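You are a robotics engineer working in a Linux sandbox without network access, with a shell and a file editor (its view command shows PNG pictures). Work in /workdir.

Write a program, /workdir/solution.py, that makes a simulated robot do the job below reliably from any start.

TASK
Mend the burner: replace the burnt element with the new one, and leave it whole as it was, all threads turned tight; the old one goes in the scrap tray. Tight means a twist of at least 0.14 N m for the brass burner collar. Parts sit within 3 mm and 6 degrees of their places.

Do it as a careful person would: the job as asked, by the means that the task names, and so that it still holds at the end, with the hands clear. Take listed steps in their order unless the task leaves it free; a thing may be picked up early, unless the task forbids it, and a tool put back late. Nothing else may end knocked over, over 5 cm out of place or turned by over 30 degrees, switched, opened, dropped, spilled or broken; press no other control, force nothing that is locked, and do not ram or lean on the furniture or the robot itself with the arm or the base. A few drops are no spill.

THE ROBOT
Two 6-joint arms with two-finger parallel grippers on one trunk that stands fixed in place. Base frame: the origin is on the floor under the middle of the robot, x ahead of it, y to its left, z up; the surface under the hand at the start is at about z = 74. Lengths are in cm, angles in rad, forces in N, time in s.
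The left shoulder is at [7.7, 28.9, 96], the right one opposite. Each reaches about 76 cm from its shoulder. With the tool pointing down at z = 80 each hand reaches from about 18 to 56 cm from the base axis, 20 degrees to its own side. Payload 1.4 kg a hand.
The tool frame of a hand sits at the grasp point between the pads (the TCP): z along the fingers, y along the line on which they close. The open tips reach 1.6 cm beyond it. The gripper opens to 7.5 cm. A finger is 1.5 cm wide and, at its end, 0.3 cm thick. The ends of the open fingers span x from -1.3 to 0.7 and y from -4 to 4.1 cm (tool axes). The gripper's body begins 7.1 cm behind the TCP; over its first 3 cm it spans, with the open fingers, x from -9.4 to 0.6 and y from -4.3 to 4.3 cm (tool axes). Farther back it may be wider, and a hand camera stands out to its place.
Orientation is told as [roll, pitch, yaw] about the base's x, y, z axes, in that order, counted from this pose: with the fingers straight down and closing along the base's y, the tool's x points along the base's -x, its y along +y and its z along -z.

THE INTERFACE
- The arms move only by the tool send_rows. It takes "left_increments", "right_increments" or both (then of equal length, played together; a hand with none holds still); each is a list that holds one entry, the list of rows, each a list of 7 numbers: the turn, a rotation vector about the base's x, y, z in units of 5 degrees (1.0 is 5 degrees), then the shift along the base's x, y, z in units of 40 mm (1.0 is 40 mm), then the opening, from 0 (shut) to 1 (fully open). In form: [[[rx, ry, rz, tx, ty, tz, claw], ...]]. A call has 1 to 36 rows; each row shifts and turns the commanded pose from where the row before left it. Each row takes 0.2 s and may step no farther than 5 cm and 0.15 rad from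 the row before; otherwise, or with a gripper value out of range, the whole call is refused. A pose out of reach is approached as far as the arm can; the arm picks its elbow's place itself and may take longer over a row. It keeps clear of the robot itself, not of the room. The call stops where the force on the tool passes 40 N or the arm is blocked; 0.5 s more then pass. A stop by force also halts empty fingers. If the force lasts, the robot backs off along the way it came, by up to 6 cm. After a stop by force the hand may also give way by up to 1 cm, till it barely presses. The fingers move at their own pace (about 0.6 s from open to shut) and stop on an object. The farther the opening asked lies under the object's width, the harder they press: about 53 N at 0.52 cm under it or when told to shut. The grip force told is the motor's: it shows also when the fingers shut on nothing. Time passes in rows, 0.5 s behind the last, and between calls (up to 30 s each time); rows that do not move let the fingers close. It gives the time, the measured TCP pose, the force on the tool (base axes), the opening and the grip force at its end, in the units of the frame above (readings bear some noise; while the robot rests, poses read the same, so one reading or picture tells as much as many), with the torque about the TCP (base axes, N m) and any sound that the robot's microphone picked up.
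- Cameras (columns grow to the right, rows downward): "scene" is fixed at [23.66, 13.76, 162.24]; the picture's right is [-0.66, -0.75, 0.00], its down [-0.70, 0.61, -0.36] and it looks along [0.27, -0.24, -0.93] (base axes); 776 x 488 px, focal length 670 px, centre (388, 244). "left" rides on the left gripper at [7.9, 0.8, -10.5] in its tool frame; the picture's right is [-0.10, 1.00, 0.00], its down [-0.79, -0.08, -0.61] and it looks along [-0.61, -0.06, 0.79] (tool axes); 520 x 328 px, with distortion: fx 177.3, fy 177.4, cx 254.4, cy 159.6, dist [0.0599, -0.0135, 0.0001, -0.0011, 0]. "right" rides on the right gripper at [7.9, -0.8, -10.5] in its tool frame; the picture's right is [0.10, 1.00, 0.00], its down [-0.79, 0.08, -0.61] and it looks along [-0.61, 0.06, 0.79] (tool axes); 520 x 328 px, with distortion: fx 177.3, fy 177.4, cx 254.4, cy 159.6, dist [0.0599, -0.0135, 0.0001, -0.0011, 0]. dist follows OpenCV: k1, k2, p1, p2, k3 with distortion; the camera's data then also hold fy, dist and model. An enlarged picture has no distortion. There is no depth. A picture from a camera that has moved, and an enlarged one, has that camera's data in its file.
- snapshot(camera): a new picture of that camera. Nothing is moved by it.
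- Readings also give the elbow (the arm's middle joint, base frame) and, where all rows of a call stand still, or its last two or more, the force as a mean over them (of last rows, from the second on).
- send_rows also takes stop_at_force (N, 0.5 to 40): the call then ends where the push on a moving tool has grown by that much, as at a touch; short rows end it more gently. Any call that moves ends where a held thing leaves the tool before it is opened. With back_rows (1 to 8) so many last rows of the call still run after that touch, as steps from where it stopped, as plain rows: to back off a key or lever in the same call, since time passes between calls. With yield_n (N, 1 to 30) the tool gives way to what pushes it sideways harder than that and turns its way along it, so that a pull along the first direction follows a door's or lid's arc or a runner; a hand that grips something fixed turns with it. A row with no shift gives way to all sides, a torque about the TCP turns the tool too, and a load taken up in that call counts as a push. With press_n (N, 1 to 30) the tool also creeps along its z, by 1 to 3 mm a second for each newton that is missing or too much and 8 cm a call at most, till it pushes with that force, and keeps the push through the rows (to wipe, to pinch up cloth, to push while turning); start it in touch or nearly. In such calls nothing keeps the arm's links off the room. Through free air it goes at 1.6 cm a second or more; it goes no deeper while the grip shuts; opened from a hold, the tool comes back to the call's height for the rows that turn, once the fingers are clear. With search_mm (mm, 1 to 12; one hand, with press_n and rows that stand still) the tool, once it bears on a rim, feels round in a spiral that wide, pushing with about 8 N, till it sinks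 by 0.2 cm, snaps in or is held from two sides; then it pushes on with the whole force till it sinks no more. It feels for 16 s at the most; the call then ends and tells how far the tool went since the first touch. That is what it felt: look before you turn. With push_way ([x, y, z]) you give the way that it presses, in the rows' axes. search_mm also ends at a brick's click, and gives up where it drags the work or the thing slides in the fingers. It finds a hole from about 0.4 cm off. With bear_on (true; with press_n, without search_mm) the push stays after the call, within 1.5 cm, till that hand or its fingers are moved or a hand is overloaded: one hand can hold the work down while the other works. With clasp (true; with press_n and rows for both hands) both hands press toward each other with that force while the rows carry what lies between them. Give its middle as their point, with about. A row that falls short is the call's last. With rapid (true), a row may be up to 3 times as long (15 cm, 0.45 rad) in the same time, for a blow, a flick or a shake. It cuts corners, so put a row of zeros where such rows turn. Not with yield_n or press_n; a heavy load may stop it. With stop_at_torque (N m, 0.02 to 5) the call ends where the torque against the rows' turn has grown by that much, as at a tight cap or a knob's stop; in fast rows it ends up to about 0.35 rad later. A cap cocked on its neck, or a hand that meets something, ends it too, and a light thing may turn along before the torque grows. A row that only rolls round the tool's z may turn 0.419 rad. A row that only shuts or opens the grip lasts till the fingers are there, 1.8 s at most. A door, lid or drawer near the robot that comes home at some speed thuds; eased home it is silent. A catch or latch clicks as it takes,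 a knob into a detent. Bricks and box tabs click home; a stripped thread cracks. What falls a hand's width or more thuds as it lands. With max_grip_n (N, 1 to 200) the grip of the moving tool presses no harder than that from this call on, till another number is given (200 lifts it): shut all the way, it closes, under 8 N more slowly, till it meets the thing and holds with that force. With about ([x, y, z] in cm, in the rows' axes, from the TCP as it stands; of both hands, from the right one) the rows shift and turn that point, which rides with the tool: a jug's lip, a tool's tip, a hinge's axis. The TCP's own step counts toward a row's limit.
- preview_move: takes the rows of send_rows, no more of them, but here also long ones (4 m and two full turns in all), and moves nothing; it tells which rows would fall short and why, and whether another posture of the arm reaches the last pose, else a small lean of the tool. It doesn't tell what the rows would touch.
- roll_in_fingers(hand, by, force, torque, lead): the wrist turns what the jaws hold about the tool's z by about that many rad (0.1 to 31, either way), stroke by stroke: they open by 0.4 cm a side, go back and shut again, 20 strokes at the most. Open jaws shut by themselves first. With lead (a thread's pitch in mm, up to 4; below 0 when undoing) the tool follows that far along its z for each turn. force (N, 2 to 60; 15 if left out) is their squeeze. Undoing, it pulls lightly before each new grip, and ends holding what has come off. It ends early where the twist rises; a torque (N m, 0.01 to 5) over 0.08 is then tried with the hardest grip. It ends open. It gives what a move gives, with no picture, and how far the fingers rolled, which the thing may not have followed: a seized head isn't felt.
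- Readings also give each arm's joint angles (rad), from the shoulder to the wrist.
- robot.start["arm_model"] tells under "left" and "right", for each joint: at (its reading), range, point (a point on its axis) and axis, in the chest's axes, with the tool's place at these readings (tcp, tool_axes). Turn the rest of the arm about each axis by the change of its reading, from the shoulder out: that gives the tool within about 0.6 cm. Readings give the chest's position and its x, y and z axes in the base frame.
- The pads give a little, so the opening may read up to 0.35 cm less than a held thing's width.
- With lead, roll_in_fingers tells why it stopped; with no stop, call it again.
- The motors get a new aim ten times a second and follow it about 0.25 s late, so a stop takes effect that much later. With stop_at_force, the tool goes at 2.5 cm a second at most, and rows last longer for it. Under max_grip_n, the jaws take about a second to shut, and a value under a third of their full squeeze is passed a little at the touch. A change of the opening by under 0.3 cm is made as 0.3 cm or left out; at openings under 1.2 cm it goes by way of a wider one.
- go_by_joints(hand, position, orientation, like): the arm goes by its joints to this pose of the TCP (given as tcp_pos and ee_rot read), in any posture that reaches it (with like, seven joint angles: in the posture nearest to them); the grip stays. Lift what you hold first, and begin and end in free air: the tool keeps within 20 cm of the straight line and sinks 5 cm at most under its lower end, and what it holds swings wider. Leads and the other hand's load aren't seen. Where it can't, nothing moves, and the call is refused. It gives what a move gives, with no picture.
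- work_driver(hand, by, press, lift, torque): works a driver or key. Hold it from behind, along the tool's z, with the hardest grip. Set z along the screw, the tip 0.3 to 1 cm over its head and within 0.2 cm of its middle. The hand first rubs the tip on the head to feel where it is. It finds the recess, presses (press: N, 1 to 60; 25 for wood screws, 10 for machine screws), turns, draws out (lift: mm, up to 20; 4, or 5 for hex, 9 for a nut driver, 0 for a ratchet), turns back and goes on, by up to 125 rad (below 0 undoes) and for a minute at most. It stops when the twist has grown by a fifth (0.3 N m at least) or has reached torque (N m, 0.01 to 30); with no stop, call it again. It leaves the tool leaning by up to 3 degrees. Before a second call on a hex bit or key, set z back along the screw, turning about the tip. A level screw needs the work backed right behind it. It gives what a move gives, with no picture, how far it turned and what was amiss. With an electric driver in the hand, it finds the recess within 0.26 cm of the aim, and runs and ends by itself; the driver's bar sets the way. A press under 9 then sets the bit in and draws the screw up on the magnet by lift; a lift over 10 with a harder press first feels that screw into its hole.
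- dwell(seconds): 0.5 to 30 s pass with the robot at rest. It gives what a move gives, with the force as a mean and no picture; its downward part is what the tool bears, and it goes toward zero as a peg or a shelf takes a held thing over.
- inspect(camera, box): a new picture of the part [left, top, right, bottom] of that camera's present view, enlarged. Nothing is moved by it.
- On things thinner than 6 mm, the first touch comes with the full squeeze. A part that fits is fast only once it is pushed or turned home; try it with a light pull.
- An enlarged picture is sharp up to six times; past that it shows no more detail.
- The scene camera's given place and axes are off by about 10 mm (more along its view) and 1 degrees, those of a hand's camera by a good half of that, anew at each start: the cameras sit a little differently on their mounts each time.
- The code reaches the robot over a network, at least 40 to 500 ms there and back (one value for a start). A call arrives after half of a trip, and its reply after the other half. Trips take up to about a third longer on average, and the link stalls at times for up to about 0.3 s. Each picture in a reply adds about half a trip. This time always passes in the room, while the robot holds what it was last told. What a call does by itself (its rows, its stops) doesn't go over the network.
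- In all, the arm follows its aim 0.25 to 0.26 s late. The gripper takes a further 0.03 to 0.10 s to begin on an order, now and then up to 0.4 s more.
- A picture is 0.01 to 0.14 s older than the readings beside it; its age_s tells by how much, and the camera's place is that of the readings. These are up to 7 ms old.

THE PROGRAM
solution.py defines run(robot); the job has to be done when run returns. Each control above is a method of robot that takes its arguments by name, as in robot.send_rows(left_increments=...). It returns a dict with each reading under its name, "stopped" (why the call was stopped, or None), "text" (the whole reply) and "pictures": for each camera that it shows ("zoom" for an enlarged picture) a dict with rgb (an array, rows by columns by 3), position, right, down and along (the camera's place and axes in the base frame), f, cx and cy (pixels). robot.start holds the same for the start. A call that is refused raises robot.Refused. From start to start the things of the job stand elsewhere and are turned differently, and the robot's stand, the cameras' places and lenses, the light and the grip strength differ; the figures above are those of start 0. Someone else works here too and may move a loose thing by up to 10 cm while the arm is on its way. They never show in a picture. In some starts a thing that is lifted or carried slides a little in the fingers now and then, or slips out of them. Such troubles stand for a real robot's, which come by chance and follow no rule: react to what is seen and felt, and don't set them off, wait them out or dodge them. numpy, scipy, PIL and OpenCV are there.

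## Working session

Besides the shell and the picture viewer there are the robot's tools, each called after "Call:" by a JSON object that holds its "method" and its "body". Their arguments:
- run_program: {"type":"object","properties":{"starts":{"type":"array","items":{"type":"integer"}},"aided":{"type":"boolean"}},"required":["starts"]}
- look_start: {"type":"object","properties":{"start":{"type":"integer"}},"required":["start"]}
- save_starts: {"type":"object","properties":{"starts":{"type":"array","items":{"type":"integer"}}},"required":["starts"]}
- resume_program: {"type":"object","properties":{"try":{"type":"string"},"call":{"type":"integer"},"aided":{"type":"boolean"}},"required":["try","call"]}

Start 0 reads:
clock: 0.0
left_tcp_pos: [31.33, 11.56, 99.12]
left_ee_rot: [0.014, 0.01, 0.004]
left_ft_force: [-0.3, 0.3, 0.4]
left_moment: [0.02, 0.02, 0.01]
left_opening: 7.5
left_grip_force: 0.1
left_joint angles: [0.559, 0.316, 0.0, 1.415, 1.426, 1.578, 0.562]
left_elbow: [14.69, 24.61, 121.1]
right_tcp_pos: [28.61, -17.32, 99.23]
right_ee_rot: [0.007, 0.0, -0.004]
right_ft_force: [-1.1, -0.7, -0.1]
right_moment: [-0.01, -0.02, -0.01]
right_opening: 7.5
right_grip_force: 0.1
right_joint angles: [0.436, 0.096, 0.0, 1.676, 1.367, 1.566, 0.44]
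right_elbow: [10.1, -28.11, 122.32]
chest position: [-0.01, 0.01, 96.01]
chest axes: [[1.0, -0.0002, 0.0], [0.0002, 1.0, 0.0], [0.0, 0.0, 1.0]]
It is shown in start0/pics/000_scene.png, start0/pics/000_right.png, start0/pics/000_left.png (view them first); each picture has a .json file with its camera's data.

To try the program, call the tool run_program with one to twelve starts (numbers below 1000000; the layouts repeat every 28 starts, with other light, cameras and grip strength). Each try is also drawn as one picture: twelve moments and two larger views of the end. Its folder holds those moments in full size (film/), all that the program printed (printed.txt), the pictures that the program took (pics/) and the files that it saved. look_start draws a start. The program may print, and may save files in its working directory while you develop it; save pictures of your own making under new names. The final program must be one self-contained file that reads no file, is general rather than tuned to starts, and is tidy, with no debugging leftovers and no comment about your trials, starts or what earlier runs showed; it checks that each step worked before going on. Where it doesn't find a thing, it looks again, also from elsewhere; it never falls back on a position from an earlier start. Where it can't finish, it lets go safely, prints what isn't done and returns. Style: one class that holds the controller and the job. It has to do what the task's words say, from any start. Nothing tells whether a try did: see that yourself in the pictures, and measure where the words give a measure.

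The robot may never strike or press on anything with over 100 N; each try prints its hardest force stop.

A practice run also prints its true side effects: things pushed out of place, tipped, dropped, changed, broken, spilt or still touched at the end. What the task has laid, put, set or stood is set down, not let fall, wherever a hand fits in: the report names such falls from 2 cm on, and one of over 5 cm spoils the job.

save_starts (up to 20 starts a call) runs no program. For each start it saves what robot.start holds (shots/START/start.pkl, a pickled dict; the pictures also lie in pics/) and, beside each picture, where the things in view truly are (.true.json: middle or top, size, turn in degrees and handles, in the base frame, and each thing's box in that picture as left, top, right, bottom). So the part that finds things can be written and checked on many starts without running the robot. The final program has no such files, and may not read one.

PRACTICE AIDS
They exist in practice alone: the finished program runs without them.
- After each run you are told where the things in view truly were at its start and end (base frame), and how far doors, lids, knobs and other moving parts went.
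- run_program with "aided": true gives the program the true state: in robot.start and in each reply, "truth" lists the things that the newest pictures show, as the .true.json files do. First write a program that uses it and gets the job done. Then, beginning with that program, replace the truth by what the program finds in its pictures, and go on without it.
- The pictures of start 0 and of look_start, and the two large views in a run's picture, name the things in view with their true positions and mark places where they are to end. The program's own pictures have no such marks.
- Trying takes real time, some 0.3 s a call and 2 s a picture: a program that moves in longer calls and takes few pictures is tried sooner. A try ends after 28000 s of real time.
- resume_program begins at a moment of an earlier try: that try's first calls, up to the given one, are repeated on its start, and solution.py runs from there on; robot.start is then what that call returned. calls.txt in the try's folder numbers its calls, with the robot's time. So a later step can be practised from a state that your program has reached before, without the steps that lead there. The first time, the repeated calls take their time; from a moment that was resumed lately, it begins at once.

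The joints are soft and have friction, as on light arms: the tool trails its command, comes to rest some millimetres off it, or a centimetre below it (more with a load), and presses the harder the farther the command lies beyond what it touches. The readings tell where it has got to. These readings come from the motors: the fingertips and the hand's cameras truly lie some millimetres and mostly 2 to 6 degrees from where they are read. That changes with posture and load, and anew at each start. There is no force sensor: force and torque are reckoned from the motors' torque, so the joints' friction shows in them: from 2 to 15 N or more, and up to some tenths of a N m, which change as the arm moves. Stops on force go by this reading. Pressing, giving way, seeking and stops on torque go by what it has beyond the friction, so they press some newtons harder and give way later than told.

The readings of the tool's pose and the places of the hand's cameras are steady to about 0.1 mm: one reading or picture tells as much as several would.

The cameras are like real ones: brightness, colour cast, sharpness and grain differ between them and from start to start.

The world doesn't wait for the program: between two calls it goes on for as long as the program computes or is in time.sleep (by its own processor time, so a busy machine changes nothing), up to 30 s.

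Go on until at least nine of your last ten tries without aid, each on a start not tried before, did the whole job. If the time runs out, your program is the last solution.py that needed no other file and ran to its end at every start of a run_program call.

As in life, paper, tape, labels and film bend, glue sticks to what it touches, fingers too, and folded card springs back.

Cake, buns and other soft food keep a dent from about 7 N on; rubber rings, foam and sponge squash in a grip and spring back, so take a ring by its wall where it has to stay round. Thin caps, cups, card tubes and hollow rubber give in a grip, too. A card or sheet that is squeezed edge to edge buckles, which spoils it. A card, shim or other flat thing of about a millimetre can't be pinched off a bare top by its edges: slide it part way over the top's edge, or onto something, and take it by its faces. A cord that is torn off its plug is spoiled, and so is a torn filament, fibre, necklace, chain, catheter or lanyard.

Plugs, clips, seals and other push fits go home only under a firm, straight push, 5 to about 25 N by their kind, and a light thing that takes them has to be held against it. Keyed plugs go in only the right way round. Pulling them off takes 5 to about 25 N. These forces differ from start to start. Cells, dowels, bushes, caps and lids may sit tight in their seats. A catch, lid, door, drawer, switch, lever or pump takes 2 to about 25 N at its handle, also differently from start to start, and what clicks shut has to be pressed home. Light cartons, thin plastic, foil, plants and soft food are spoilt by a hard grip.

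```bash
cd /workdir; ls -laR . | head -60; cat start0/pics/*.json; nproc; python3 -c "import cv2, numpy, scipy; print(cv2.__version__, numpy.__version__, scipy.__version__)"
```

```text
.:
total 16
drwxr-xr-x  4 agent agent 4096 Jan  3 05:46 .
drwxr-xr-x 22 root  root  4096 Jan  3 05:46 ..
drwxr-xr-x  2 agent agent 4096 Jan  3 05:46 pics
drwxr-xr-x  3 agent agent 4096 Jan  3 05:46 start0

./pics:
total 8
drwxr-xr-x 2 agent agent 4096 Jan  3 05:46 .
drwxr-xr-x 4 agent agent 4096 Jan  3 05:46 ..

./start0:
total 12
drwxr-xr-x 3 agent agent 4096 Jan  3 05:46 .
drwxr-xr-x 4 agent agent 4096 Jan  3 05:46 ..
drwxr-xr-x 2 agent agent 4096 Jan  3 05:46 pics

./start0/pics:
total 1116
drwxr-xr-x 2 agent agent   4096 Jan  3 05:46 .
drwxr-xr-x 3 agent agent   4096 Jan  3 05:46 ..
-rw-r--r-- 1 agent agent    274 Jan  1  1970 000_left.json
-rw-r--r-- 1 agent agent 221445 Jan  1  1970 000_left.png
-rw-r--r-- 1 agent agent    275 Jan  1  1970 000_right.json
-rw-r--r-- 1 agent agent 274521 Jan  1  1970 000_right.png
-rw-r--r-- 1 agent agent    197 Jan  1  1970 000_scene.json
-rw-r--r-- 1 agent agent 617842 Jan  1  1970 000_scene.png
{"position": [23.33, 12.13, 109.76], "right": [0.0949, 0.9954, 0.0135], "down": [0.7936, -0.0838, 0.6025], "along": [0.601, -0.0465, -0.798], "f": 177.3, "cx": 254.4, "cy": 159.6, "fy": 177.4, "dist": [0.0599, -0.0135, 0.0001, -0.0011, 0], "model": "radial", "age_s": 0.033}{"position": [20.74, -18.08, 109.66], "right": [-0.0933, 0.9956, 0.0071], "down": [0.7871, 0.0694, 0.6129], "along": [0.6097, 0.0627, -0.7901], "f": 177.3, "cx": 254.4, "cy": 159.6, "fy": 177.4, "dist": [0.0599, -0.0135, 0.0001, -0.0011, 0], "model": "radial", "age_s": 0.02}{"position": [23.66, 13.76, 162.24], "right": [-0.6571, -0.7538, 0.0], "down": [-0.7039, 0.6136, -0.3577], "along":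 [0.2697, -0.2351, -0.9338], "f": 670.4, "cx": 388.0, "cy": 244.0, "age_s": 0.022}2
4.12.0 2.3.5 1.16.1
```

View /workdir/start0/pics/000_scene.png

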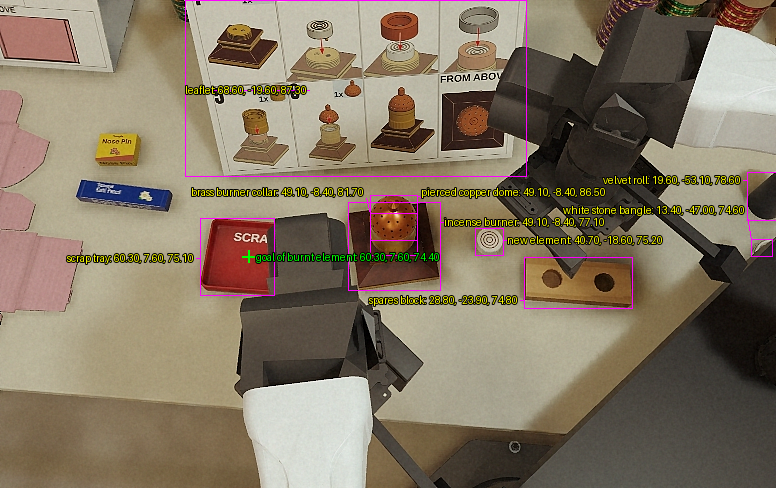

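View /workdir/start0/pics/000_right.png

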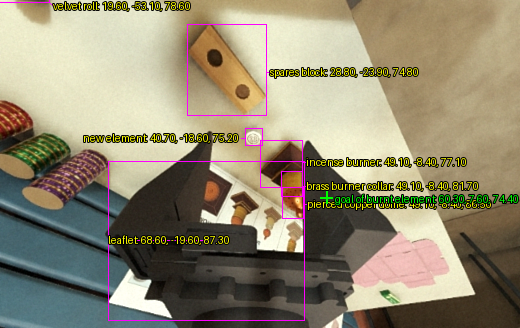

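View /workdir/start0/pics/000_left.png

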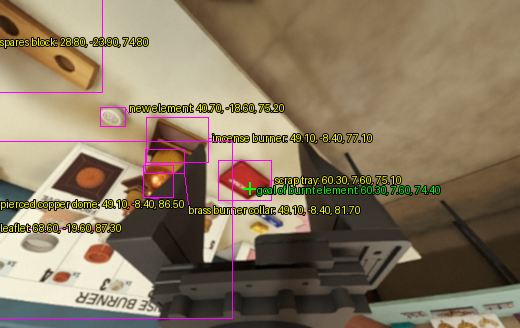

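Call:
{"method": "save_starts", "body": {"starts": [0,1,2,3,4,5,6,7,8,9,10,11,12,13,14,15,16,17,18,19]}}

```text
shots/0: start.pkl, pics/000_scene.true.json, pics/000_right.true.json, pics/000_left.true.json
shots/1: start.pkl, pics/000_scene.true.json, pics/000_right.true.json, pics/000_left.true.json
shots/2: start.pkl, pics/000_scene.true.json, pics/000_right.true.json, pics/000_left.true.json
shots/3: start.pkl, pics/000_scene.true.json, pics/000_right.true.json, pics/000_left.true.json
shots/4: start.pkl, pics/000_scene.true.json, pics/000_right.true.json, pics/000_left.true.json
shots/5: start.pkl, pics/000_scene.true.json, pics/000_right.true.json, pics/000_left.true.json
shots/6: start.pkl, pics/000_scene.true.json, pics/000_right.true.json, pics/000_left.true.json
shots/7: start.pkl, pics/000_scene.true.json, pics/000_right.true.json, pics/000_left.true.json
shots/8: start.pkl, pics/000_scene.true.json, pics/000_right.true.json, pics/000_left.true.json
shots/9: start.pkl, pics/000_scene.true.json, pics/000_right.true.json, pics/000_left.true.json
shots/10: start.pkl, pics/000_scene.true.json, pics/000_right.true.json, pics/000_left.true.json
shots/11: start.pkl, pics/000_scene.true.json, pics/000_right.true.json, pics/000_left.true.json
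shots/12: start.pkl, pics/000_scene.true.json, pics/000_right.true.json, pics/000_left.true.json
shots/13: start.pkl, pics/000_scene.true.json, pics/000_right.true.json, pics/000_left.true.json
shots/14: start.pkl, pics/000_scene.true.json, pics/000_right.true.json, pics/000_left.true.json
shots/15: start.pkl, pics/000_scene.true.json, pics/000_right.true.json, pics/000_left.true.json
shots/16: start.pkl, pics/000_scene.true.json, pics/000_right.true.json, pics/000_left.true.json
shots/17: start.pkl, pics/000_scene.true.json, pics/000_right.true.json, pics/000_left.true.json
shots/18: start.pkl, pics/000_scene.true.json, pics/000_right.true.json, pics/000_left.true.json
shots/19: start.pkl, pics/000_scene.true.json, pics/000_right.true.json, pics/000_left.true.json
```

Call:
{"method": "save_starts", "body": {"starts": [20,21,22,23,24,25,26,27]}}

```text
shots/20: start.pkl, pics/000_scene.true.json, pics/000_right.true.json, pics/000_left.true.json
shots/21: start.pkl, pics/000_scene.true.json, pics/000_right.true.json, pics/000_left.true.json
shots/22: start.pkl, pics/000_scene.true.json, pics/000_right.true.json, pics/000_left.true.json
shots/23: start.pkl, pics/000_scene.true.json, pics/000_right.true.json, pics/000_left.true.json
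shots/24: start.pkl, pics/000_scene.true.json, pics/000_right.true.json, pics/000_left.true.json
shots/25: start.pkl, pics/000_scene.true.json, pics/000_right.true.json, pics/000_left.true.json
shots/26: start.pkl, pics/000_scene.true.json, pics/000_right.true.json, pics/000_left.true.json
shots/27: start.pkl, pics/000_scene.true.json, pics/000_right.true.json, pics/000_left.true.json
```

```bash
cd /workdir; ls shots/0 shots/0/pics; cat shots/0/pics/000_scene.true.json; echo; python3 -c "
import pickle
d=pickle.load(open('shots/0/start.pkl','rb'))
for k,v in d.items():
    if k=='pictures':
        for c,p in v.items(): print(c,{a:(b.shape if hasattr(b,'shape') else b) for a,b in p.items()})
    else: print(k,repr(v))
"
```

```text
shots/0:
pics
start.pkl

shots/0/pics:
000_left.json
000_left.png
000_left.true.json
000_right.json
000_right.png
000_right.true.json
000_scene.json
000_scene.png
000_scene.true.json
{"time_s": 0.0, "things": [{"name": "incense burner", "centre": [49.1, -8.4, 77.1], "size": [11.0, 11.0, 6.2], "yaw": -122.0, "tilt": 0, "foot_top_z": [74.0, 80.2], "box": [348, 202, 440, 290]}, {"name": "new element", "centre": [40.7, -18.6, 75.2], "size": [3.6, 3.6, 2.4], "yaw": 61.0, "tilt": 0, "foot_top_z": [74.0, 76.4], "box": [475, 228, 503, 255]}, {"name": "pierced copper dome", "centre": [49.1, -8.4, 86.5], "size": [5.8, 5.8, 5.8], "yaw": -122.0, "tilt": 0, "foot_top_z": [83.6, 89.4], "box": [370, 195, 417, 240]}, {"name": "brass burner collar", "centre": [49.1, -8.4, 81.7], "size": [5.9, 5.9, 5.1], "yaw": -122.0, "tilt": 0, "foot_top_z": [79.2, 84.3], "box": [370, 213, 417, 255]}, {"name": "scrap tray", "top": [60.3, 7.6, 74.4], "size": [11.0, 9.0], "yaw": -135.0}, {"name": "spares block", "centre": [28.8, -23.9, 74.8], "size": [14.0, 5.6, 1.7], "yaw":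 -135.0, "tilt": 0, "foot_top_z": [74.0, 75.7], "box": [524, 257, 632, 308]}, {"name": "scrap tray", "centre": [60.3, 7.6, 75.1], "size": [12.0, 10.0, 2.2], "yaw": -135.0, "tilt": 0, "foot_top_z": [74.0, 76.2], "box": [200, 218, 274, 295]}, {"name": "white stone bangle", "centre": [13.4, -47.0, 74.6], "size": [5.9, 5.7, 1.2], "yaw": 45.0, "tilt": 0, "foot_top_z": [74.0, 75.2], "box": [751, 239, 772, 256]}, {"name": "velvet roll", "centre": [19.6, -53.1, 78.6], "size": [4.8, 4.7, 9.2], "yaw": 45.0, "tilt": 0, "foot_top_z": [74.0, 83.2], "box": [747, 172, 776, 220]}, {"name": "leaflet", "centre": [68.6, -19.6, 87.3], "size": [42.0, 19.3, 26.5], "yaw": -126.0, "tilt": 0, "foot_top_z": [74.0, 100.5], "box": [185, 0, 526, 176]}]}
stopped None
text 'clock: 0.0\nleft_tcp_pos: [31.33, 11.56, 99.12]\nleft_ee_rot: [0.014, 0.01, 0.004]\nleft_ft_force: [-0.3, 0.3, 0.4]\nleft_moment: [0.02, 0.02, 0.01]\nleft_opening: 7.5\nleft_grip_force: 0.1\nleft_joint angles: [0.559, 0.316, 0.0, 1.415, 1.426, 1.578, 0.562]\nleft_elbow: [14.69, 24.61, 121.1]\nright_tcp_pos: [28.61, -17.32, 99.23]\nright_ee_rot: [0.007, 0.0, -0.004]\nright_ft_force: [-1.1, -0.7, -0.1]\nright_moment: [-0.01, -0.02, -0.01]\nright_opening: 7.5\nright_grip_force: 0.1\nright_joint angles: [0.436, 0.096, 0.0, 1.676, 1.367, 1.566, 0.44]\nright_elbow: [10.1, -28.11, 122.32]\nchest position: [-0.01, 0.01, 96.01]\nchest axes: [[1.0, -0.0002, 0.0], [0.0002, 1.0, 0.0], [0.0, 0.0, 1.0]]'
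clock 0.0
left_tcp_pos [31.33, 11.56, 99.12]
left_ee_rot [0.014, 0.01, 0.004]
left_ft_force [-0.3, 0.3, 0.4]
left_moment [0.02, 0.02, 0.01]
left_opening 7.5
left_grip_force 0.1
left_joint angles [0.559, 0.316, 0.0, 1.415, 1.426, 1.578, 0.562]
left_elbow [14.69, 24.61, 121.1]
right_tcp_pos [28.61, -17.32, 99.23]
right_ee_rot [0.007, 0.0, -0.004]
right_ft_force [-1.1, -0.7, -0.1]
right_moment [-0.01, -0.02, -0.01]
right_opening 7.5
right_grip_force 0.1
right_joint angles [0.436, 0.096, 0.0, 1.676, 1.367, 1.566, 0.44]
right_elbow [10.1, -28.11, 122.32]
chest position [-0.01, 0.01, 96.01]
chest axes [[1.0, -0.0002, 0.0], [0.0002, 1.0, 0.0], [0.0, 0.0, 1.0]]
scene {'position': (3,), 'right': (3,), 'down': (3,), 'along': (3,), 'f': 670.4, 'cx': 388.0, 'cy': 244.0, 'age_s': 0.022, 'rgb': (488, 776, 3)}
right {'position': (3,), 'right': (3,), 'down': (3,), 'along': (3,), 'f': 177.3, 'cx': 254.4, 'cy': 159.6, 'fy': 177.4, 'dist': (5,), 'model': 'radial', 'age_s': 0.02, 'rgb': (328, 520, 3)}
left {'position': (3,), 'right': (3,), 'down': (3,), 'along': (3,), 'f': 177.3, 'cx': 254.4, 'cy': 159.6, 'fy': 177.4, 'dist': (5,), 'model': 'radial', 'age_s': 0.033, 'rgb': (328, 520, 3)}
arm_model {'left': {'at': [0.55833, 0.31573, 0.00017, 1.41564, 1.42593, 1.5776, 0.56165], 'range': [[-2.58309, 3.01942], [-1.53589, 2.05949], [0.0, 0.0], [0.03491, 3.05433], [-1.53589, 1.53589], [0.03491, 3.10669], [-2.05949, 2.05949]], 'point': [[6.0, 30.0, -4.09], [7.69, 28.94, 0.0], [7.69, 28.94, 0.0], [14.65, 24.59, 25.09], [35.97, 11.27, 27.1], [39.23, 9.24, 19.64], [35.84, 11.39, 16.17]], 'axis': [[0.0, 0.0, -1.0], [0.5298, 0.8481, 0.0], [0.0, 0.0, 0.0], [0.5298, 0.8481, 0.0], [0.5298, 0.8481, 0.0], [0.848, -0.5298, -0.0158], [0.0098, -0.0141, 0.9999]], 'slides': [False, False, False, False, False, False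, False], 'tcp': [31.31, 11.56, 3.12], 'tool_axes': [[-0.9999, -0.0032, 0.0098], [-0.0031, 0.9999, 0.0141], [-0.0098, 0.0141, -0.9999]]}, 'right': {'at': [0.43546, 0.09582, 0.0, 1.67639, 1.36607, 1.56539, 0.43895], 'range': [[-2.58309, 3.01942], [-1.53589, 2.05949], [0.0, 0.0], [0.03491, 3.05433], [-1.53589, 1.53589], [0.03491, 3.10669], [-2.05949, 2.05949]], 'point': [[6.0, -30.0, -4.09], [7.81, -29.15, 0.0], [7.81, -29.15, 0.0], [10.1, -28.09, 26.28], [32.95, -17.46, 27.26], [36.56, -15.78, 19.87], [32.98, -17.42, 16.33]], 'axis': [[0.0, 0.0, 1.0], [-0.4219, 0.9066, 0.0], [0.0, 0.0, 0.0], [-0.4219, 0.9066, 0.0], [-0.4219, 0.9066, 0.0], [-0.9066, -0.4219, -0.0034], [0.0008, 0.0063, -1.0]], 'slides': [False, False, False, False, False, False, False], 'tcp': [28.59, -17.33, 3.23], 'tool_axes': [[-1.0, 0.0034, -0.0008], [0.0034, 1.0, 0.0063], [0.0008, 0.0063, -1.0]]}}
```

```bash
cd /workdir; python3 -c "
import json
for s in range(28):
    seen={}
    for c in ['scene','left','right']:
        t=json.load(open(f'shots/{s}/pics/000_{c}.true.json'))
        t=t if isinstance(t,list) else t.get('things',t)
        for o in t: seen.setdefault(o['name'],o)
    print(s)
    for n,o in seen.items(): print('    ',{k:v for k,v in o.items() if k!='box'})
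" | head -150
```

```text
0
     {'name': 'incense burner', 'centre': [49.1, -8.4, 77.1], 'size': [11.0, 11.0, 6.2], 'yaw': -122.0, 'tilt': 0, 'foot_top_z': [74.0, 80.2]}
     {'name': 'new element', 'centre': [40.7, -18.6, 75.2], 'size': [3.6, 3.6, 2.4], 'yaw': 61.0, 'tilt': 0, 'foot_top_z': [74.0, 76.4]}
     {'name': 'pierced copper dome', 'centre': [49.1, -8.4, 86.5], 'size': [5.8, 5.8, 5.8], 'yaw': -122.0, 'tilt': 0, 'foot_top_z': [83.6, 89.4]}
     {'name': 'brass burner collar', 'centre': [49.1, -8.4, 81.7], 'size': [5.9, 5.9, 5.1], 'yaw': -122.0, 'tilt': 0, 'foot_top_z': [79.2, 84.3]}
     {'name': 'scrap tray', 'top': [60.3, 7.6, 74.4], 'size': [11.0, 9.0], 'yaw': -135.0}
     {'name': 'spares block', 'centre': [28.8, -23.9, 74.8], 'size': [14.0, 5.6, 1.7], 'yaw': -135.0, 'tilt': 0, 'foot_top_z': [74.0, 75.7]}
     {'name': 'white stone bangle', 'centre': [13.4, -47.0, 74.6], 'size': [5.9, 5.7, 1.2], 'yaw': 45.0, 'tilt': 0, 'foot_top_z': [74.0, 75.2]}
     {'name': 'velvet roll', 'centre': [19.6, -53.1, 78.6], 'size': [4.8, 4.7, 9.2], 'yaw': 45.0, 'tilt': 0, 'foot_top_z': [74.0, 83.2]}
     {'name': 'leaflet', 'centre': [68.6, -19.6, 87.3], 'size': [42.0, 19.3, 26.5], 'yaw': -126.0, 'tilt': 0, 'foot_top_z': [74.0, 100.5]}
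1
     {'name': 'incense burner', 'centre': [47.4, -7.9, 77.1], 'size': [11.0, 11.0, 6.2], 'yaw': -116.0, 'tilt': 0, 'foot_top_z': [74.0, 80.2]}
     {'name': 'new element', 'centre': [50.8, -38.4, 75.2], 'size': [3.6, 3.6, 2.4], 'yaw': -29.0, 'tilt': 0, 'foot_top_z': [74.0, 76.4]}
     {'name': 'pierced copper dome', 'centre': [47.4, -7.9, 86.5], 'size': [5.8, 5.8, 5.8], 'yaw': -116.0, 'tilt': 0, 'foot_top_z': [83.6, 89.4]}
     {'name': 'brass burner collar', 'centre': [47.4, -7.9, 81.7], 'size': [5.9, 5.9, 5.1], 'yaw': -116.0, 'tilt': 0, 'foot_top_z': [79.2, 84.3]}
     {'name': 'scrap tray', 'top': [37.3, 8.0, 74.4], 'size': [11.0, 9.0], 'yaw': -90.0}
     {'name': 'spares block', 'centre': [37.3, -36.5, 74.8], 'size': [14.0, 5.6, 1.7], 'yaw': -90.0, 'tilt': 0, 'foot_top_z': [74.0, 75.7]}
     {'name': 'kohl pencil box', 'centre': [45.3, 27.5, 74.8], 'size': [13.0, 2.8, 1.6], 'yaw': -93.0, 'tilt': 0, 'foot_top_z': [74.0, 75.6]}
     {'name': 'pink mailer right inner wall', 'centre': [33.1, 35.1, 74.1], 'handles': [[33.1, 32.8, 74.1]], 'moves': 'turns', 'axis': [-1.0, 0.0, 0.0], 'pivot': [33.1, 38.2, 74.1], 'now': 0.0, 'shut_open': [90.0, 0.0]}
     {'name': 'leaflet', 'centre': [68.3, -11.8, 87.3], 'size': [42.0, 19.3, 26.5], 'yaw': -92.0, 'tilt': 0, 'foot_top_z': [74.0, 100.5]}
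     {'name': 'pink mailer right wall top', 'centre': [33.1, 38.5, 74.1], 'moves': 'turns', 'axis': [-1.0, 0.0, 0.0], 'pivot': [33.1, 38.9, 74.1], 'now': 0.0, 'shut_open': [90.0, 0.0]}
     {'name': 'nose pin box', 'centre': [52.5, 30.0, 74.9], 'size': [5.5, 4.5, 1.8], 'yaw': -86.0, 'tilt': 0, 'foot_top_z': [74.0, 75.8]}
     {'name': 'pink mailer right outer wall', 'centre': [33.1, 42.0, 74.1], 'moves': 'turns', 'axis': [-1.0, 0.0, 0.0], 'pivot': [33.1, 45.2, 74.1], 'now': -0.0, 'shut_open': [90.0, 0.0]}
     {'name': 'pink mailer right front ear', 'centre': [24.4, 43.0, 74.1], 'handles': [[24.8, 41.1, 74.1]], 'moves': 'turns', 'axis': [-1.0, 0.0, 0.0], 'pivot': [24.2, 45.5, 74.1], 'now': -0.0, 'shut_open': [90.0, 0.0]}
2
     {'name': 'incense burner', 'centre': [42.6, -12.0, 77.1], 'size': [11.0, 11.0, 6.2], 'yaw': -82.0, 'tilt': 0, 'foot_top_z': [74.0, 80.2]}
     {'name': 'new element', 'centre': [54.0, -21.4, 75.2], 'size': [3.6, 3.6, 2.4], 'yaw': -139.0, 'tilt': 0, 'foot_top_z': [74.0, 76.4]}
     {'name': 'pierced copper dome', 'centre': [42.6, -12.0, 86.5], 'size': [5.8, 5.8, 5.8], 'yaw': -82.0, 'tilt': 0, 'foot_top_z': [83.6, 89.4]}
     {'name': 'brass burner collar', 'centre': [42.6, -12.0, 81.7], 'size': [5.9, 5.9, 5.1], 'yaw': -82.0, 'tilt': 0, 'foot_top_z': [79.2, 84.3]}
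     {'name': 'scrap tray', 'top': [42.3, 13.0, 74.4], 'size': [11.0, 9.0], 'yaw': -90.0}
     {'name': 'spares block', 'centre': [42.3, -31.5, 74.8], 'size': [14.0, 5.6, 1.7], 'yaw': -90.0, 'tilt': 0, 'foot_top_z': [74.0, 75.7]}
     {'name': 'kohl pencil box', 'centre': [50.3, 32.5, 74.8], 'size': [13.0, 2.8, 1.6], 'yaw': -93.0, 'tilt': 0, 'foot_top_z': [74.0, 75.6]}
     {'name': 'pink mailer right inner wall', 'centre': [38.1, 40.1, 74.1], 'handles': [[38.1, 37.8, 74.1]], 'moves': 'turns', 'axis': [-1.0, 0.0, 0.0], 'pivot': [38.1, 43.2, 74.1], 'now': 0.0, 'shut_open': [90.0, 0.0]}
3
     {'name': 'incense burner', 'centre': [41.1, -12.4, 77.1], 'size': [11.0, 11.0, 6.2], 'yaw': -110.0, 'tilt': 0, 'foot_top_z': [74.0, 80.2]}
     {'name': 'new element', 'centre': [31.1, -42.3, 75.2], 'size': [3.6, 3.6, 2.4], 'yaw': -106.0, 'tilt': 0, 'foot_top_z': [74.0, 76.4]}
     {'name': 'pierced copper dome', 'centre': [41.1, -12.4, 86.5], 'size': [5.8, 5.8, 5.8], 'yaw': -110.0, 'tilt': 0, 'foot_top_z': [83.6, 89.4]}
     {'name': 'brass burner collar', 'centre': [41.1, -12.4, 81.7], 'size': [5.9, 5.9, 5.1], 'yaw': -110.0, 'tilt': 0, 'foot_top_z': [79.2, 84.3]}
     {'name': 'scrap tray', 'top': [37.3, 8.0, 74.4], 'size': [11.0, 9.0], 'yaw': -90.0}
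     {'name': 'spares block', 'centre': [37.3, -36.5, 74.8], 'size': [14.0, 5.6, 1.7], 'yaw': -90.0, 'tilt': 0, 'foot_top_z': [74.0, 75.7]}
     {'name': 'leaflet', 'centre': [60.7, -27.6, 87.3], 'size': [42.0, 19.3, 26.5], 'yaw': -88.0, 'tilt': 0, 'foot_top_z': [74.0, 100.5]}
     {'name': 'kohl pencil box', 'centre': [45.3, 27.5, 74.8], 'size': [13.0, 2.8, 1.6], 'yaw': -93.0, 'tilt': 0, 'foot_top_z': [74.0, 75.6]}
     {'name': 'pink mailer right inner wall', 'centre': [33.1, 35.1, 74.1], 'handles': [[33.1, 32.8, 74.1]], 'moves': 'turns', 'axis': [-1.0, 0.0, 0.0], 'pivot': [33.1, 38.2, 74.1], 'now': 0.0, 'shut_open': [90.0, 0.0]}
     {'name': 'pink mailer right wall top', 'centre': [33.1, 38.5, 74.1], 'moves': 'turns', 'axis': [-1.0, 0.0, 0.0], 'pivot': [33.1, 38.9, 74.1], 'now': 0.0, 'shut_open': [90.0, 0.0]}
     {'name': 'nose pin box', 'centre': [52.5, 30.0, 74.9], 'size': [5.5, 4.5, 1.8], 'yaw': -86.0, 'tilt': 0, 'foot_top_z': [74.0, 75.8]}
4
     {'name': 'incense burner', 'centre': [44.6, -11.1, 77.1], 'size': [11.0, 11.0, 6.2], 'yaw': -87.0, 'tilt': 0, 'foot_top_z': [74.0, 80.2]}
     {'name': 'new element', 'centre': [59.0, -17.9, 75.2], 'size': [3.6, 3.6, 2.4], 'yaw': 89.0, 'tilt': 0, 'foot_top_z': [74.0, 76.4]}
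     {'name': 'pierced copper dome', 'centre': [44.6, -11.1, 86.5], 'size': [5.8, 5.8, 5.8], 'yaw': -87.0, 'tilt': 0, 'foot_top_z': [83.6, 89.4]}
     {'name': 'brass burner collar', 'centre': [44.6, -11.1, 81.7], 'size': [5.9, 5.9, 5.1], 'yaw': -87.0, 'tilt': 0, 'foot_top_z': [79.2, 84.3]}
     {'name': 'scrap tray', 'top': [47.3, 8.0, 74.4], 'size': [11.0, 9.0], 'yaw': -90.0}
     {'name': 'spares block', 'centre': [47.3, -36.5, 74.8], 'size': [14.0, 5.6, 1.7], 'yaw': -90.0, 'tilt': 0, 'foot_top_z': [74.0, 75.7]}
     {'name': 'pink mailer right inner wall', 'centre': [43.1, 35.1, 74.1], 'handles': [[43.1, 32.8, 74.1]], 'moves': 'turns', 'axis': [-1.0, 0.0, 0.0], 'pivot': [43.1, 38.2, 74.1], 'now': 0.0, 'shut_open': [90.0, 0.0]}
     {'name': 'kohl pencil box', 'centre': [55.3, 27.5, 74.8], 'size': [13.0, 2.8, 1.6], 'yaw': -93.0, 'tilt': 0, 'foot_top_z': [74.0, 75.6]}
     {'name': 'pink mailer right wall top', 'centre': [43.1, 38.5, 74.1], 'moves': 'turns', 'axis': [-1.0, 0.0, 0.0], 'pivot': [43.1, 38.9, 74.1], 'now': 0.0, 'shut_open': [90.0, 0.0]}
5
     {'name': 'incense burner', 'centre': [38.5, -13.1, 77.1], 'size': [11.0, 11.0, 6.2], 'yaw': -51.0, 'tilt': 0, 'foot_top_z': [74.0, 80.2]}
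     {'name': 'new element', 'centre': [41.0, -31.5, 75.2], 'size': [3.6, 3.6, 2.4], 'yaw': -28.0, 'tilt': 0, 'foot_top_z': [74.0, 76.4]}
     {'name': 'pierced copper dome', 'centre': [38.5, -13.1, 86.5], 'size': [5.8, 5.8, 5.8], 'yaw': -51.0, 'tilt': 0, 'foot_top_z': [83.6, 89.4]}
     {'name': 'brass burner collar', 'centre': [38.5, -13.1, 81.7], 'size': [5.9, 5.9, 5.1], 'yaw': -51.0, 'tilt': 0, 'foot_top_z': [79.2, 84.3]}
     {'name': 'scrap tray', 'top': [32.3, 8.0, 74.4], 'size': [11.0, 9.0], 'yaw': -90.0}
     {'name': 'spares block', 'centre': [32.3, -36.5, 74.8], 'size': [14.0, 5.6, 1.7], 'yaw': -90.0, 'tilt': 0, 'foot_top_z': [74.0, 75.7]}
     {'name': 'leaflet', 'centre': [60.7, -11.9, 87.3], 'size': [42.0, 19.3, 26.5], 'yaw': -90.0, 'tilt': 0, 'foot_top_z': [74.0, 100.5]}
     {'name': 'kohl pencil box', 'centre': [40.3, 27.5, 74.8], 'size': [13.0, 2.8, 1.6], 'yaw': -93.0, 'tilt': 0, 'foot_top_z': [74.0, 75.6]}
     {'name': 'pink mailer right inner wall', 'centre': [28.1, 35.1, 74.1], 'handles': [[28.1, 32.8, 74.1]], 'moves': 'turns', 'axis': [-1.0, 0.0, 0.0], 'pivot': [28.1, 38.2, 74.1], 'now': 0.0, 'shut_open': [90.0, 0.0]}
     {'name': 'nose pin box', 'centre': [47.5, 30.0, 74.9], 'size': [5.5, 4.5, 1.8], 'yaw': -86.0, 'tilt': 0, 'foot_top_z': [74.0, 75.8]}
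     {'name': 'pink mailer right wall top', 'centre': [28.1, 38.5, 74.1], 'moves': 'turns', 'axis': [-1.0, 0.0, 0.0], 'pivot': [28.1, 38.9, 74.1], 'now': 0.0, 'shut_open': [90.0, 0.0]}
     {'name': 'pink mailer right outer wall', 'centre': [28.1, 42.0, 74.1], 'moves': 'turns', 'axis': [-1.0, 0.0, 0.0], 'pivot': [28.1, 45.2, 74.1], 'now': -0.0, 'shut_open': [90.0, 0.0]}
6
     {'name': 'incense burner', 'centre': [39.7, -9.8, 77.1], 'size': [11.0, 11.0, 6.2], 'yaw': -57.0, 'tilt': 0, 'foot_top_z': [74.0, 80.2]}
     {'name': 'new element', 'centre': [36.1, -47.5, 75.2], 'size': [3.6, 3.6, 2.4], 'yaw': 24.0, 'tilt': 0, 'foot_top_z': [74.0, 76.4]}
     {'name': 'pierced copper dome', 'centre': [39.7, -9.8, 86.5], 'size': [5.8, 5.8, 5.8], 'yaw': -57.0, 'tilt': 0, 'foot_top_z': [83.6, 89.4]}
     {'name': 'brass burner collar', 'centre': [39.7, -9.8, 81.7], 'size': [5.9, 5.9, 5.1], 'yaw': -57.0, 'tilt': 0, 'foot_top_z': [79.2, 84.3]}
     {'name': 'scrap tray', 'top': [42.3, 8.0, 74.4], 'size': [11.0, 9.0], 'yaw': -90.0}
     {'name': 'spares block', 'centre': [42.3, -36.5, 74.8], 'size': [14.0, 5.6, 1.7], 'yaw': -90.0, 'tilt': 0, 'foot_top_z': [74.0, 75.7]}
     {'name': 'pink mailer right inner wall', 'centre': [38.1, 35.1, 74.1], 'handles': [[38.1, 32.8, 74.1]], 'moves': 'turns', 'axis': [-1.0, 0.0, 0.0], 'pivot': [38.1, 38.2, 74.1], 'now': 0.0, 'shut_open': [90.0, 0.0]}
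     {'name': 'kohl pencil box', 'centre': [50.3, 27.5, 74.8], 'size': [13.0, 2.8, 1.6], 'yaw': -93.0, 'tilt': 0, 'foot_top_z': [74.0, 75.6]}
     {'name': 'leaflet', 'centre': [70.7, -14.6, 87.3], 'size': [42.0, 19.3, 26.5], 'yaw': -108.0, 'tilt': 0, 'foot_top_z': [74.0, 100.5]}
     {'name': 'pink mailer right wall top', 'centre': [38.1, 38.5, 74.1], 'moves': 'turns', 'axis': [-1.0, 0.0, 0.0], 'pivot': [38.1, 38.9, 74.1], 'now': 0.0, 'shut_open': [90.0, 0.0]}
     {'name': 'pink mailer right front ear', 'centre': [29.4, 43.0, 74.1], 'handles': [[29.8, 41.1, 74.1]], 'moves': 'turns', 'axis': [-1.0, 0.0, 0.0], 'pivot': [29.2, 45.5, 74.1], 'now': -0.0, 'shut_open': [90.0, 0.0]}
7
     {'name': 'incense burner', 'centre': [46.5, -10.7, 77.1], 'size': [11.0, 11.0, 6.2], 'yaw': -92.0, 'tilt': 0, 'foot_top_z': [74.0, 80.2]}
     {'name': 'new element', 'centre': [39.4, -28.3, 75.2], 'size': [3.6, 3.6, 2.4], 'yaw': -129.0, 'tilt': 0, 'foot_top_z': [74.0, 76.4]}
     {'name': 'pierced copper dome', 'centre': [46.5, -10.7, 86.5], 'size': [5.8, 5.8, 5.8], 'yaw': -92.0, 'tilt': 0, 'foot_top_z': [83.6, 89.4]}
     {'name': 'brass burner collar', 'centre': [46.5, -10.7, 81.7], 'size': [5.9, 5.9, 5.1], 'yaw': -92.0, 'tilt': 0, 'foot_top_z': [79.2, 84.3]}
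     {'name': 'scrap tray', 'top': [52.3, 8.0, 74.4], 'size': [11.0, 9.0], 'yaw': -90.0}
     {'name': 'red stone bangle', 'centre': [40.3, -63.7, 74.6], 'size': [5.9, 5.7, 1.3], 'yaw': 90.0, 'tilt': 0, 'foot_top_z': [74.0, 75.3]}
     {'name': 'gold stone bangle', 'centre': [49.0, -63.7, 74.8], 'size': [5.9, 5.7, 1.6], 'yaw': 90.0, 'tilt': 0, 'foot_top_z': [74.0, 75.6]}
     {'name': 'spares block', 'centre': [52.3, -36.5, 74.8], 'size': [14.0, 5.6, 1.7], 'yaw': -90.0, 'tilt': 0, 'foot_top_z': [74.0, 75.7]}
     {'name': 'white stone bangle', 'centre': [49.0, -72.5, 74.6], 'size': [5.9, 5.7, 1.2], 'yaw': 90.0, 'tilt': 0, 'foot_top_z': [74.0, 75.2]}
     {'name': 'pink mailer right inner wall', 'centre': [48.1, 35.1, 74.1], 'handles': [[48.1, 32.8, 74.1]], 'moves': 'turns', 'axis': [-1.0, 0.0, 0.0], 'pivot': [48.1, 38.2, 74.1], 'now': 0.0, 'shut_open': [90.0, 0.0]}
8
     {'name': 'incense burner', 'centre': [47.6, -9.1, 77.1], 'size': [11.0, 11.0, 6.2], 'yaw': -83.0, 'tilt': 0, 'foot_top_z': [74.0, 80.2]}
     {'name': 'new element', 'centre': [65.1, -28.7, 75.2], 'size': [3.6, 3.6, 2.4], 'yaw': -127.0, 'tilt': 0, 'foot_top_z': [74.0, 76.4]}
     {'name': 'pierced copper dome', 'centre': [47.6, -9.1, 86.5], 'size': [5.8, 5.8, 5.8], 'yaw': -83.0, 'tilt': 0, 'foot_top_z': [83.6, 89.4]}
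     {'name': 'brass burner collar', 'centre': [47.6, -9.1, 81.7], 'size': [5.9, 5.9, 5.1], 'yaw': -83.0, 'tilt': 0, 'foot_top_z': [79.2, 84.3]}
     {'name': 'scrap tray', 'top': [41.9, 10.8, 74.4], 'size': [11.0, 9.0], 'yaw': -45.0}
     {'name': 'pink mailer right inner wall', 'centre': [19.8, 27.0, 74.1], 'handles': [[21.5, 25.4, 74.1]], 'moves': 'turns', 'axis': [-0.71, -0.71, 0.0], 'pivot': [17.6, 29.2, 74.1], 'now': 0.0, 'shut_open': [90.0, 0.0]}
     {'name': 'kohl pencil box', 'centre': [33.8, 30.3, 74.8], 'size': [13.0, 2.8, 1.6], 'yaw': -48.0, 'tilt': 0, 'foot_top_z': [74.0, 75.6]}
     {'name': 'pink mailer right wall top', 'centre': [17.4, 29.4, 74.1], 'moves': 'turns', 'axis': [-0.71, -0.71, 0.0], 'pivot': [17.1, 29.7, 74.1], 'now': 0.0, 'shut_open': [90.0, 0.0]}
     {'name': 'pink mailer right outer wall', 'centre': [14.9, 31.9, 74.1], 'moves': 'turns', 'axis': [-0.71, -0.71, 0.0], 'pivot': [12.7, 34.1, 74.1], 'now': -0.0, 'shut_open': [90.0, 0.0]}
     {'name': 'nose pin box', 'centre': [37.1, 37.1, 74.9], 'size': [5.5, 4.5, 1.8], 'yaw': -41.0, 'tilt': 0, 'foot_top_z': [74.0, 75.8]}
     {'name': 'pink mailer right back ear', 'centre': [20.3, 38.7, 74.1], 'handles': [[21.4, 37.1, 74.1]], 'moves': 'turns', 'axis': [-0.71, -0.71, 0.0], 'pivot': [18.7, 40.6, 74.1], 'now': 0.0, 'shut_open': [90.0, 0.0]}
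9
     {'name': 'incense burner', 'centre': [46.4, 6.3, 77.1], 'size': [11.0, 11.0, 6.2], 'yaw': -167.0, 'tilt': 0, 'foot_top_z': [74.0, 80.2]}
     {'name': 'new element', 'centre': [49.4, -7.7, 75.2], 'size': [3.6, 3.6, 2.4], 'yaw': -139.0, 'tilt': 0, 'foot_top_z': [74.0, 76.4]}
     {'name': 'pierced copper dome', 'centre': [46.4, 6.3, 86.5], 'size': [5.8, 5.8, 5.8], 'yaw': -167.0, 'tilt': 0, 'foot_top_z': [83.6, 89.4]}
     {'name': 'brass burner collar', 'centre': [46.4, 6.3, 81.7], 'size': [5.9, 5.9, 5.1], 'yaw': -167.0, 'tilt': 0, 'foot_top_z': [79.2, 84.3]}
     {'name': 'scrap tray', 'top': [60.4, -4.8, 74.4], 'size': [11.0, 9.0], 'yaw': -55.0}
     {'name': 'spares block', 'centre': [35.9, -16.8, 74.8], 'size': [14.0, 5.6, 1.7], 'yaw': -135.0, 'tilt': 0, 'foot_top_z': [74.0, 75.7]}
     {'name': 'gold stone bangle', 'centre': [14.3, -33.7, 74.8], 'size': [5.9, 5.7, 1.6], 'yaw': 45.0, 'tilt': 0, 'foot_top_z': [74.0, 75.6]}
     {'name': 'white stone bangle', 'centre': [20.5, -39.9, 74.6], 'size': [5.9, 5.7, 1.2], 'yaw': 45.0, 'tilt': 0, 'foot_top_z': [74.0, 75.2]}
     {'name': 'velvet roll', 'centre': [26.6, -46.0, 78.6], 'size': [4.8, 4.7, 9.2], 'yaw': 45.0, 'tilt': 0, 'foot_top_z': [74.0, 83.2]}
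10
     {'name': 'incense burner', 'centre': [49.5, -18.4, 77.1], 'size': [11.0, 11.0, 6.2], 'yaw': -42.0, 'tilt': 0, 'foot_top_z': [74.0, 80.2]}
     {'name': 'new element', 'centre': [52.4, -55.5, 75.2], 'size': [3.6, 3.6, 2.4], 'yaw': -17.0, 'tilt': 0, 'foot_top_z': [74.0, 76.4]}
     {'name': 'pierced copper dome', 'centre': [49.5, -18.4, 86.5], 'size': [5.8, 5.8, 5.8], 'yaw': -42.0, 'tilt': 0, 'foot_top_z': [83.6, 89.4]}
     {'name': 'brass burner collar', 'centre': [49.5, -18.4, 81.7], 'size': [5.9, 5.9, 5.1], 'yaw': -42.0, 'tilt': 0, 'foot_top_z': [79.2, 84.3]}
     {'name': 'scrap tray', 'top': [52.3, 3.0, 74.4], 'size': [11.0, 9.0], 'yaw': -90.0}
     {'name': 'spares block', 'centre': [52.3, -41.5, 74.8], 'size': [14.0, 5.6, 1.7], 'yaw': -90.0, 'tilt': 0, 'foot_top_z': [74.0, 75.7]}
     {'name': 'leaflet', 'centre': [70.2, -24.4, 87.3], 'size': [42.0, 19.3, 26.5], 'yaw': -88.0, 'tilt': 0, 'foot_top_z': [74.0, 100.5]}
     {'name': 'pink mailer right inner wall', 'centre': [48.1, 30.1, 74.1], 'handles': [[48.1, 27.8, 74.1]], 'moves': 'turns', 'axis': [-1.0, 0.0, 0.0], 'pivot': [48.1, 33.2, 74.1], 'now': 0.0, 'shut_open': [90.0, 0.0]}
     {'name': 'pink mailer right front ear', 'centre': [39.4, 38.0, 74.1], 'handles': [[39.8, 36.1, 74.1]], 'moves': 'turns', 'axis': [-1.0, 0.0, 0.0], 'pivot': [39.2, 40.5, 74.1], 'now': -0.0, 'shut_open': [90.0, 0.0]}
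     {'name': 'pink mailer right wall top', 'centre': [48.1, 33.5, 74.1], 'moves': 'turns', 'axis': [-1.0, 0.0, 0.0], 'pivot': [48.1, 33.9, 74.1], 'now': 0.0, 'shut_open': [90.0, 0.0]}
11
     {'name': 'incense burner', 'centre': [46.7, -17.2, 77.1], 'size': [11.0, 11.0, 6.2], 'yaw': -125.0, 'tilt': 0, 'foot_top_z': [74.0, 80.2]}
     {'name': 'new element', 'centre': [29.8, -17.1, 75.2], 'size': [3.6, 3.6, 2.4], 'yaw': -133.0, 'tilt': 0, 'foot_top_z': [74.0, 76.4]}
     {'name': 'pierced copper dome', 'centre': [46.7, -17.2, 86.5], 'size': [5.8, 5.8, 5.8], 'yaw': -125.0, 'tilt': 0, 'foot_top_z': [83.6, 89.4]}
     {'name': 'brass burner collar', 'centre': [46.7, -17.2, 81.7], 'size': [5.9, 5.9, 5.1], 'yaw': -125.0, 'tilt': 0, 'foot_top_z': [79.2, 84.3]}
     {'name': 'scrap tray', 'top': [37.3, 8.0, 74.4], 'size': [11.0, 9.0], 'yaw': -90.0}
     {'name': 'spares block', 'centre': [37.3, -36.5, 74.8], 'size': [14.0, 5.6, 1.7], 'yaw': -90.0, 'tilt': 0, 'foot_top_z': [74.0, 75.7]}
     {'name': 'kohl pencil box', 'centre': [45.3, 27.5, 74.8], 'size': [13.0, 2.8, 1.6], 'yaw': -93.0, 'tilt': 0, 'foot_top_z': [74.0, 75.6]}
     {'name': 'leaflet', 'centre': [66.3, -14.1, 87.3], 'size': [42.0, 19.3, 26.5], 'yaw': -90.0, 'tilt': 0, 'foot_top_z': [74.0, 100.5]}
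     {'name': 'pink mailer right inner wall', 'centre': [33.1, 35.1, 74.1], 'handles': [[33.1, 32.8, 74.1]], 'moves': 'turns', 'axis': [-1.0, 0.0, 0.0], 'pivot': [33.1, 38.2, 74.1], 'now': 0.0, 'shut_open': [90.0, 0.0]}
     {'name': 'pink mailer right wall top', 'centre': [33.1, 38.5, 74.1], 'moves': 'turns', 'axis': [-1.0, 0.0, 0.0], 'pivot': [33.1, 38.9, 74.1], 'now': 0.0, 'shut_open': [90.0, 0.0]}
     {'name': 'nose pin box', 'centre': [52.5, 30.0, 74.9], 'size': [5.5, 4.5, 1.8], 'yaw': -86.0, 'tilt': 0, 'foot_top_z': [74.0, 75.8]}
12
     {'name': 'incense burner', 'centre': [50.5, -12.2, 77.1], 'size': [11.0, 11.0, 6.2], 'yaw': -79.0, 'tilt': 0, 'foot_top_z': [74.0, 80.2]}
     {'name': 'new element', 'centre': [60.1, -30.9, 75.2], 'size': [3.6, 3.6, 2.4], 'yaw': -164.0, 'tilt': 0, 'foot_top_z': [74.0, 76.4]}
     {'name': 'pierced copper dome', 'centre': [50.5, -12.2, 86.5], 'size': [5.8, 5.8, 5.8], 'yaw': -79.0, 'tilt': 0, 'foot_top_z': [83.6, 89.4]}
     {'name': 'brass burner collar', 'centre': [50.5, -12.2, 81.7], 'size': [5.9, 5.9, 5.1], 'yaw': -79.0, 'tilt': 0, 'foot_top_z': [79.2, 84.3]}
     {'name': 'scrap tray', 'top': [52.3, 13.0, 74.4], 'size': [11.0, 9.0], 'yaw': -90.0}
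     {'name': 'spares block', 'centre': [52.3, -31.5, 74.8], 'size': [14.0, 5.6, 1.7], 'yaw': -90.0, 'tilt': 0, 'foot_top_z': [74.0, 75.7]}
13
     {'name': 'incense burner', 'centre': [40.3, -14.7, 77.1], 'size': [11.0, 11.0, 6.2], 'yaw': -128.0, 'tilt': 0, 'foot_top_z': [74.0, 80.2]}
     {'name': 'new element', 'centre': [46.2, -31.2, 75.2], 'size': [3.6, 3.6, 2.4], 'yaw': 68.0, 'tilt': 0, 'foot_top_z': [74.0, 76.4]}
     {'name': 'pierced copper dome', 'centre': [40.3, -14.7, 86.5], 'size': [5.8, 5.8, 5.8], 'yaw': -128.0, 'tilt': 0, 'foot_top_z': [83.6, 89.4]}
     {'name': 'brass burner collar', 'centre': [40.3, -14.7, 81.7], 'size': [5.9, 5.9, 5.1], 'yaw': -128.0, 'tilt': 0, 'foot_top_z': [79.2, 84.3]}
     {'name': 'scrap tray', 'top': [37.3, 8.0, 74.4], 'size': [11.0, 9.0], 'yaw': -90.0}
     {'name': 'spares block', 'centre': [37.3, -36.5, 74.8], 'size': [14.0, 5.6, 1.7], 'yaw': -90.0, 'tilt': 0, 'foot_top_z': [74.0, 75.7]}Traceback (most recent call last):
  File "<string>", line 10, in <module>
    for n,o in seen.items(): print('    ',{k:v for k,v in o.items() if k!='box'})
                             ~~~~~^^^^^^^^^^^^^^^^^^^^^^^^^^^^^^^^^^^^^^^^^^^^^^^
BrokenPipeError: [Errno 32] Broken pipe
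```

```bash
cd /workdir; mkdir -p dev view; cat > dev/common.py <<'E'
import json,pickle,numpy as np,cv2
def truth(s):
    seen={}
    for c in ['scene','left','right']:
        t=json.load(open(f'/workdir/shots/{s}/pics/000_{c}.true.json'))['things']
        for o in t:
            if 'centre' in o: seen.setdefault(o['name'],o)
    return seen
def start(s): return pickle.load(open(f'/workdir/shots/{s}/start.pkl','rb'))
def save(name,rgb): cv2.imwrite('/workdir/view/'+name,cv2.cvtColor(np.ascontiguousarray(rgb),cv2.COLOR_RGB2BGR))
def tile(ims,n):
    h=max(i.shape[0] for i in ims); w=max(i.shape[1] for i in ims)
    ims=[np.pad(i,((0,h-i.shape[0]),(0,w-i.shape[1]),(0,0))) for i in ims]
    while len(ims)%n: ims.append(np.zeros_like(ims[0]))
    return np.vstack([np.hstack(ims[i:i+n]) for i in range(0,len(ims),n)])
E
cd dev; python3 -c "
from common import *
for s in range(28):
    t=truth(s); d=start(s)
    f=lambda n:(' %5.1f %5.1f %4.1f %4d|'%(*t[n]['centre'],t[n]['yaw'])) if n in t else ' '*22+'|'
    print('%2d'%s,*[f(n) for n in ['incense burner','new element','scrap tray','spares block','leaflet']],np.round(d['scene']['position']),np.round(d['scene']['along'],2),t['brass burner collar']['size'])
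save('a.png',tile([cv2.resize(start(s)['scene']['rgb'],None,fx=.66,fy=.66,interpolation=cv2.INTER_AREA) for s in range(1,13)],3))
save('b.png',cv2.resize(start(0)['scene']['rgb'][0:310,180:540],None,fx=4,fy=4,interpolation=cv2.INTER_CUBIC))
"
```

```text
Traceback (most recent call last):
  File "<string>", line 6, in <module>
    print('%2d'%s,*[f(n) for n in ['incense burner','new element','scrap tray','spares block','leaflet']],np.round(d['scene']['position']),np.round(d['scene']['along'],2),t['brass burner collar']['size'])
                                                                                                                   ~^^^^^^^^^
KeyError: 'scene'
```

View /workdir/view/a.png

```text
The path /workdir/view/a.png does not exist. Please provide a valid path.
```

View /workdir/view/b.png

```text
The path /workdir/view/b.png does not exist. Please provide a valid path.
```

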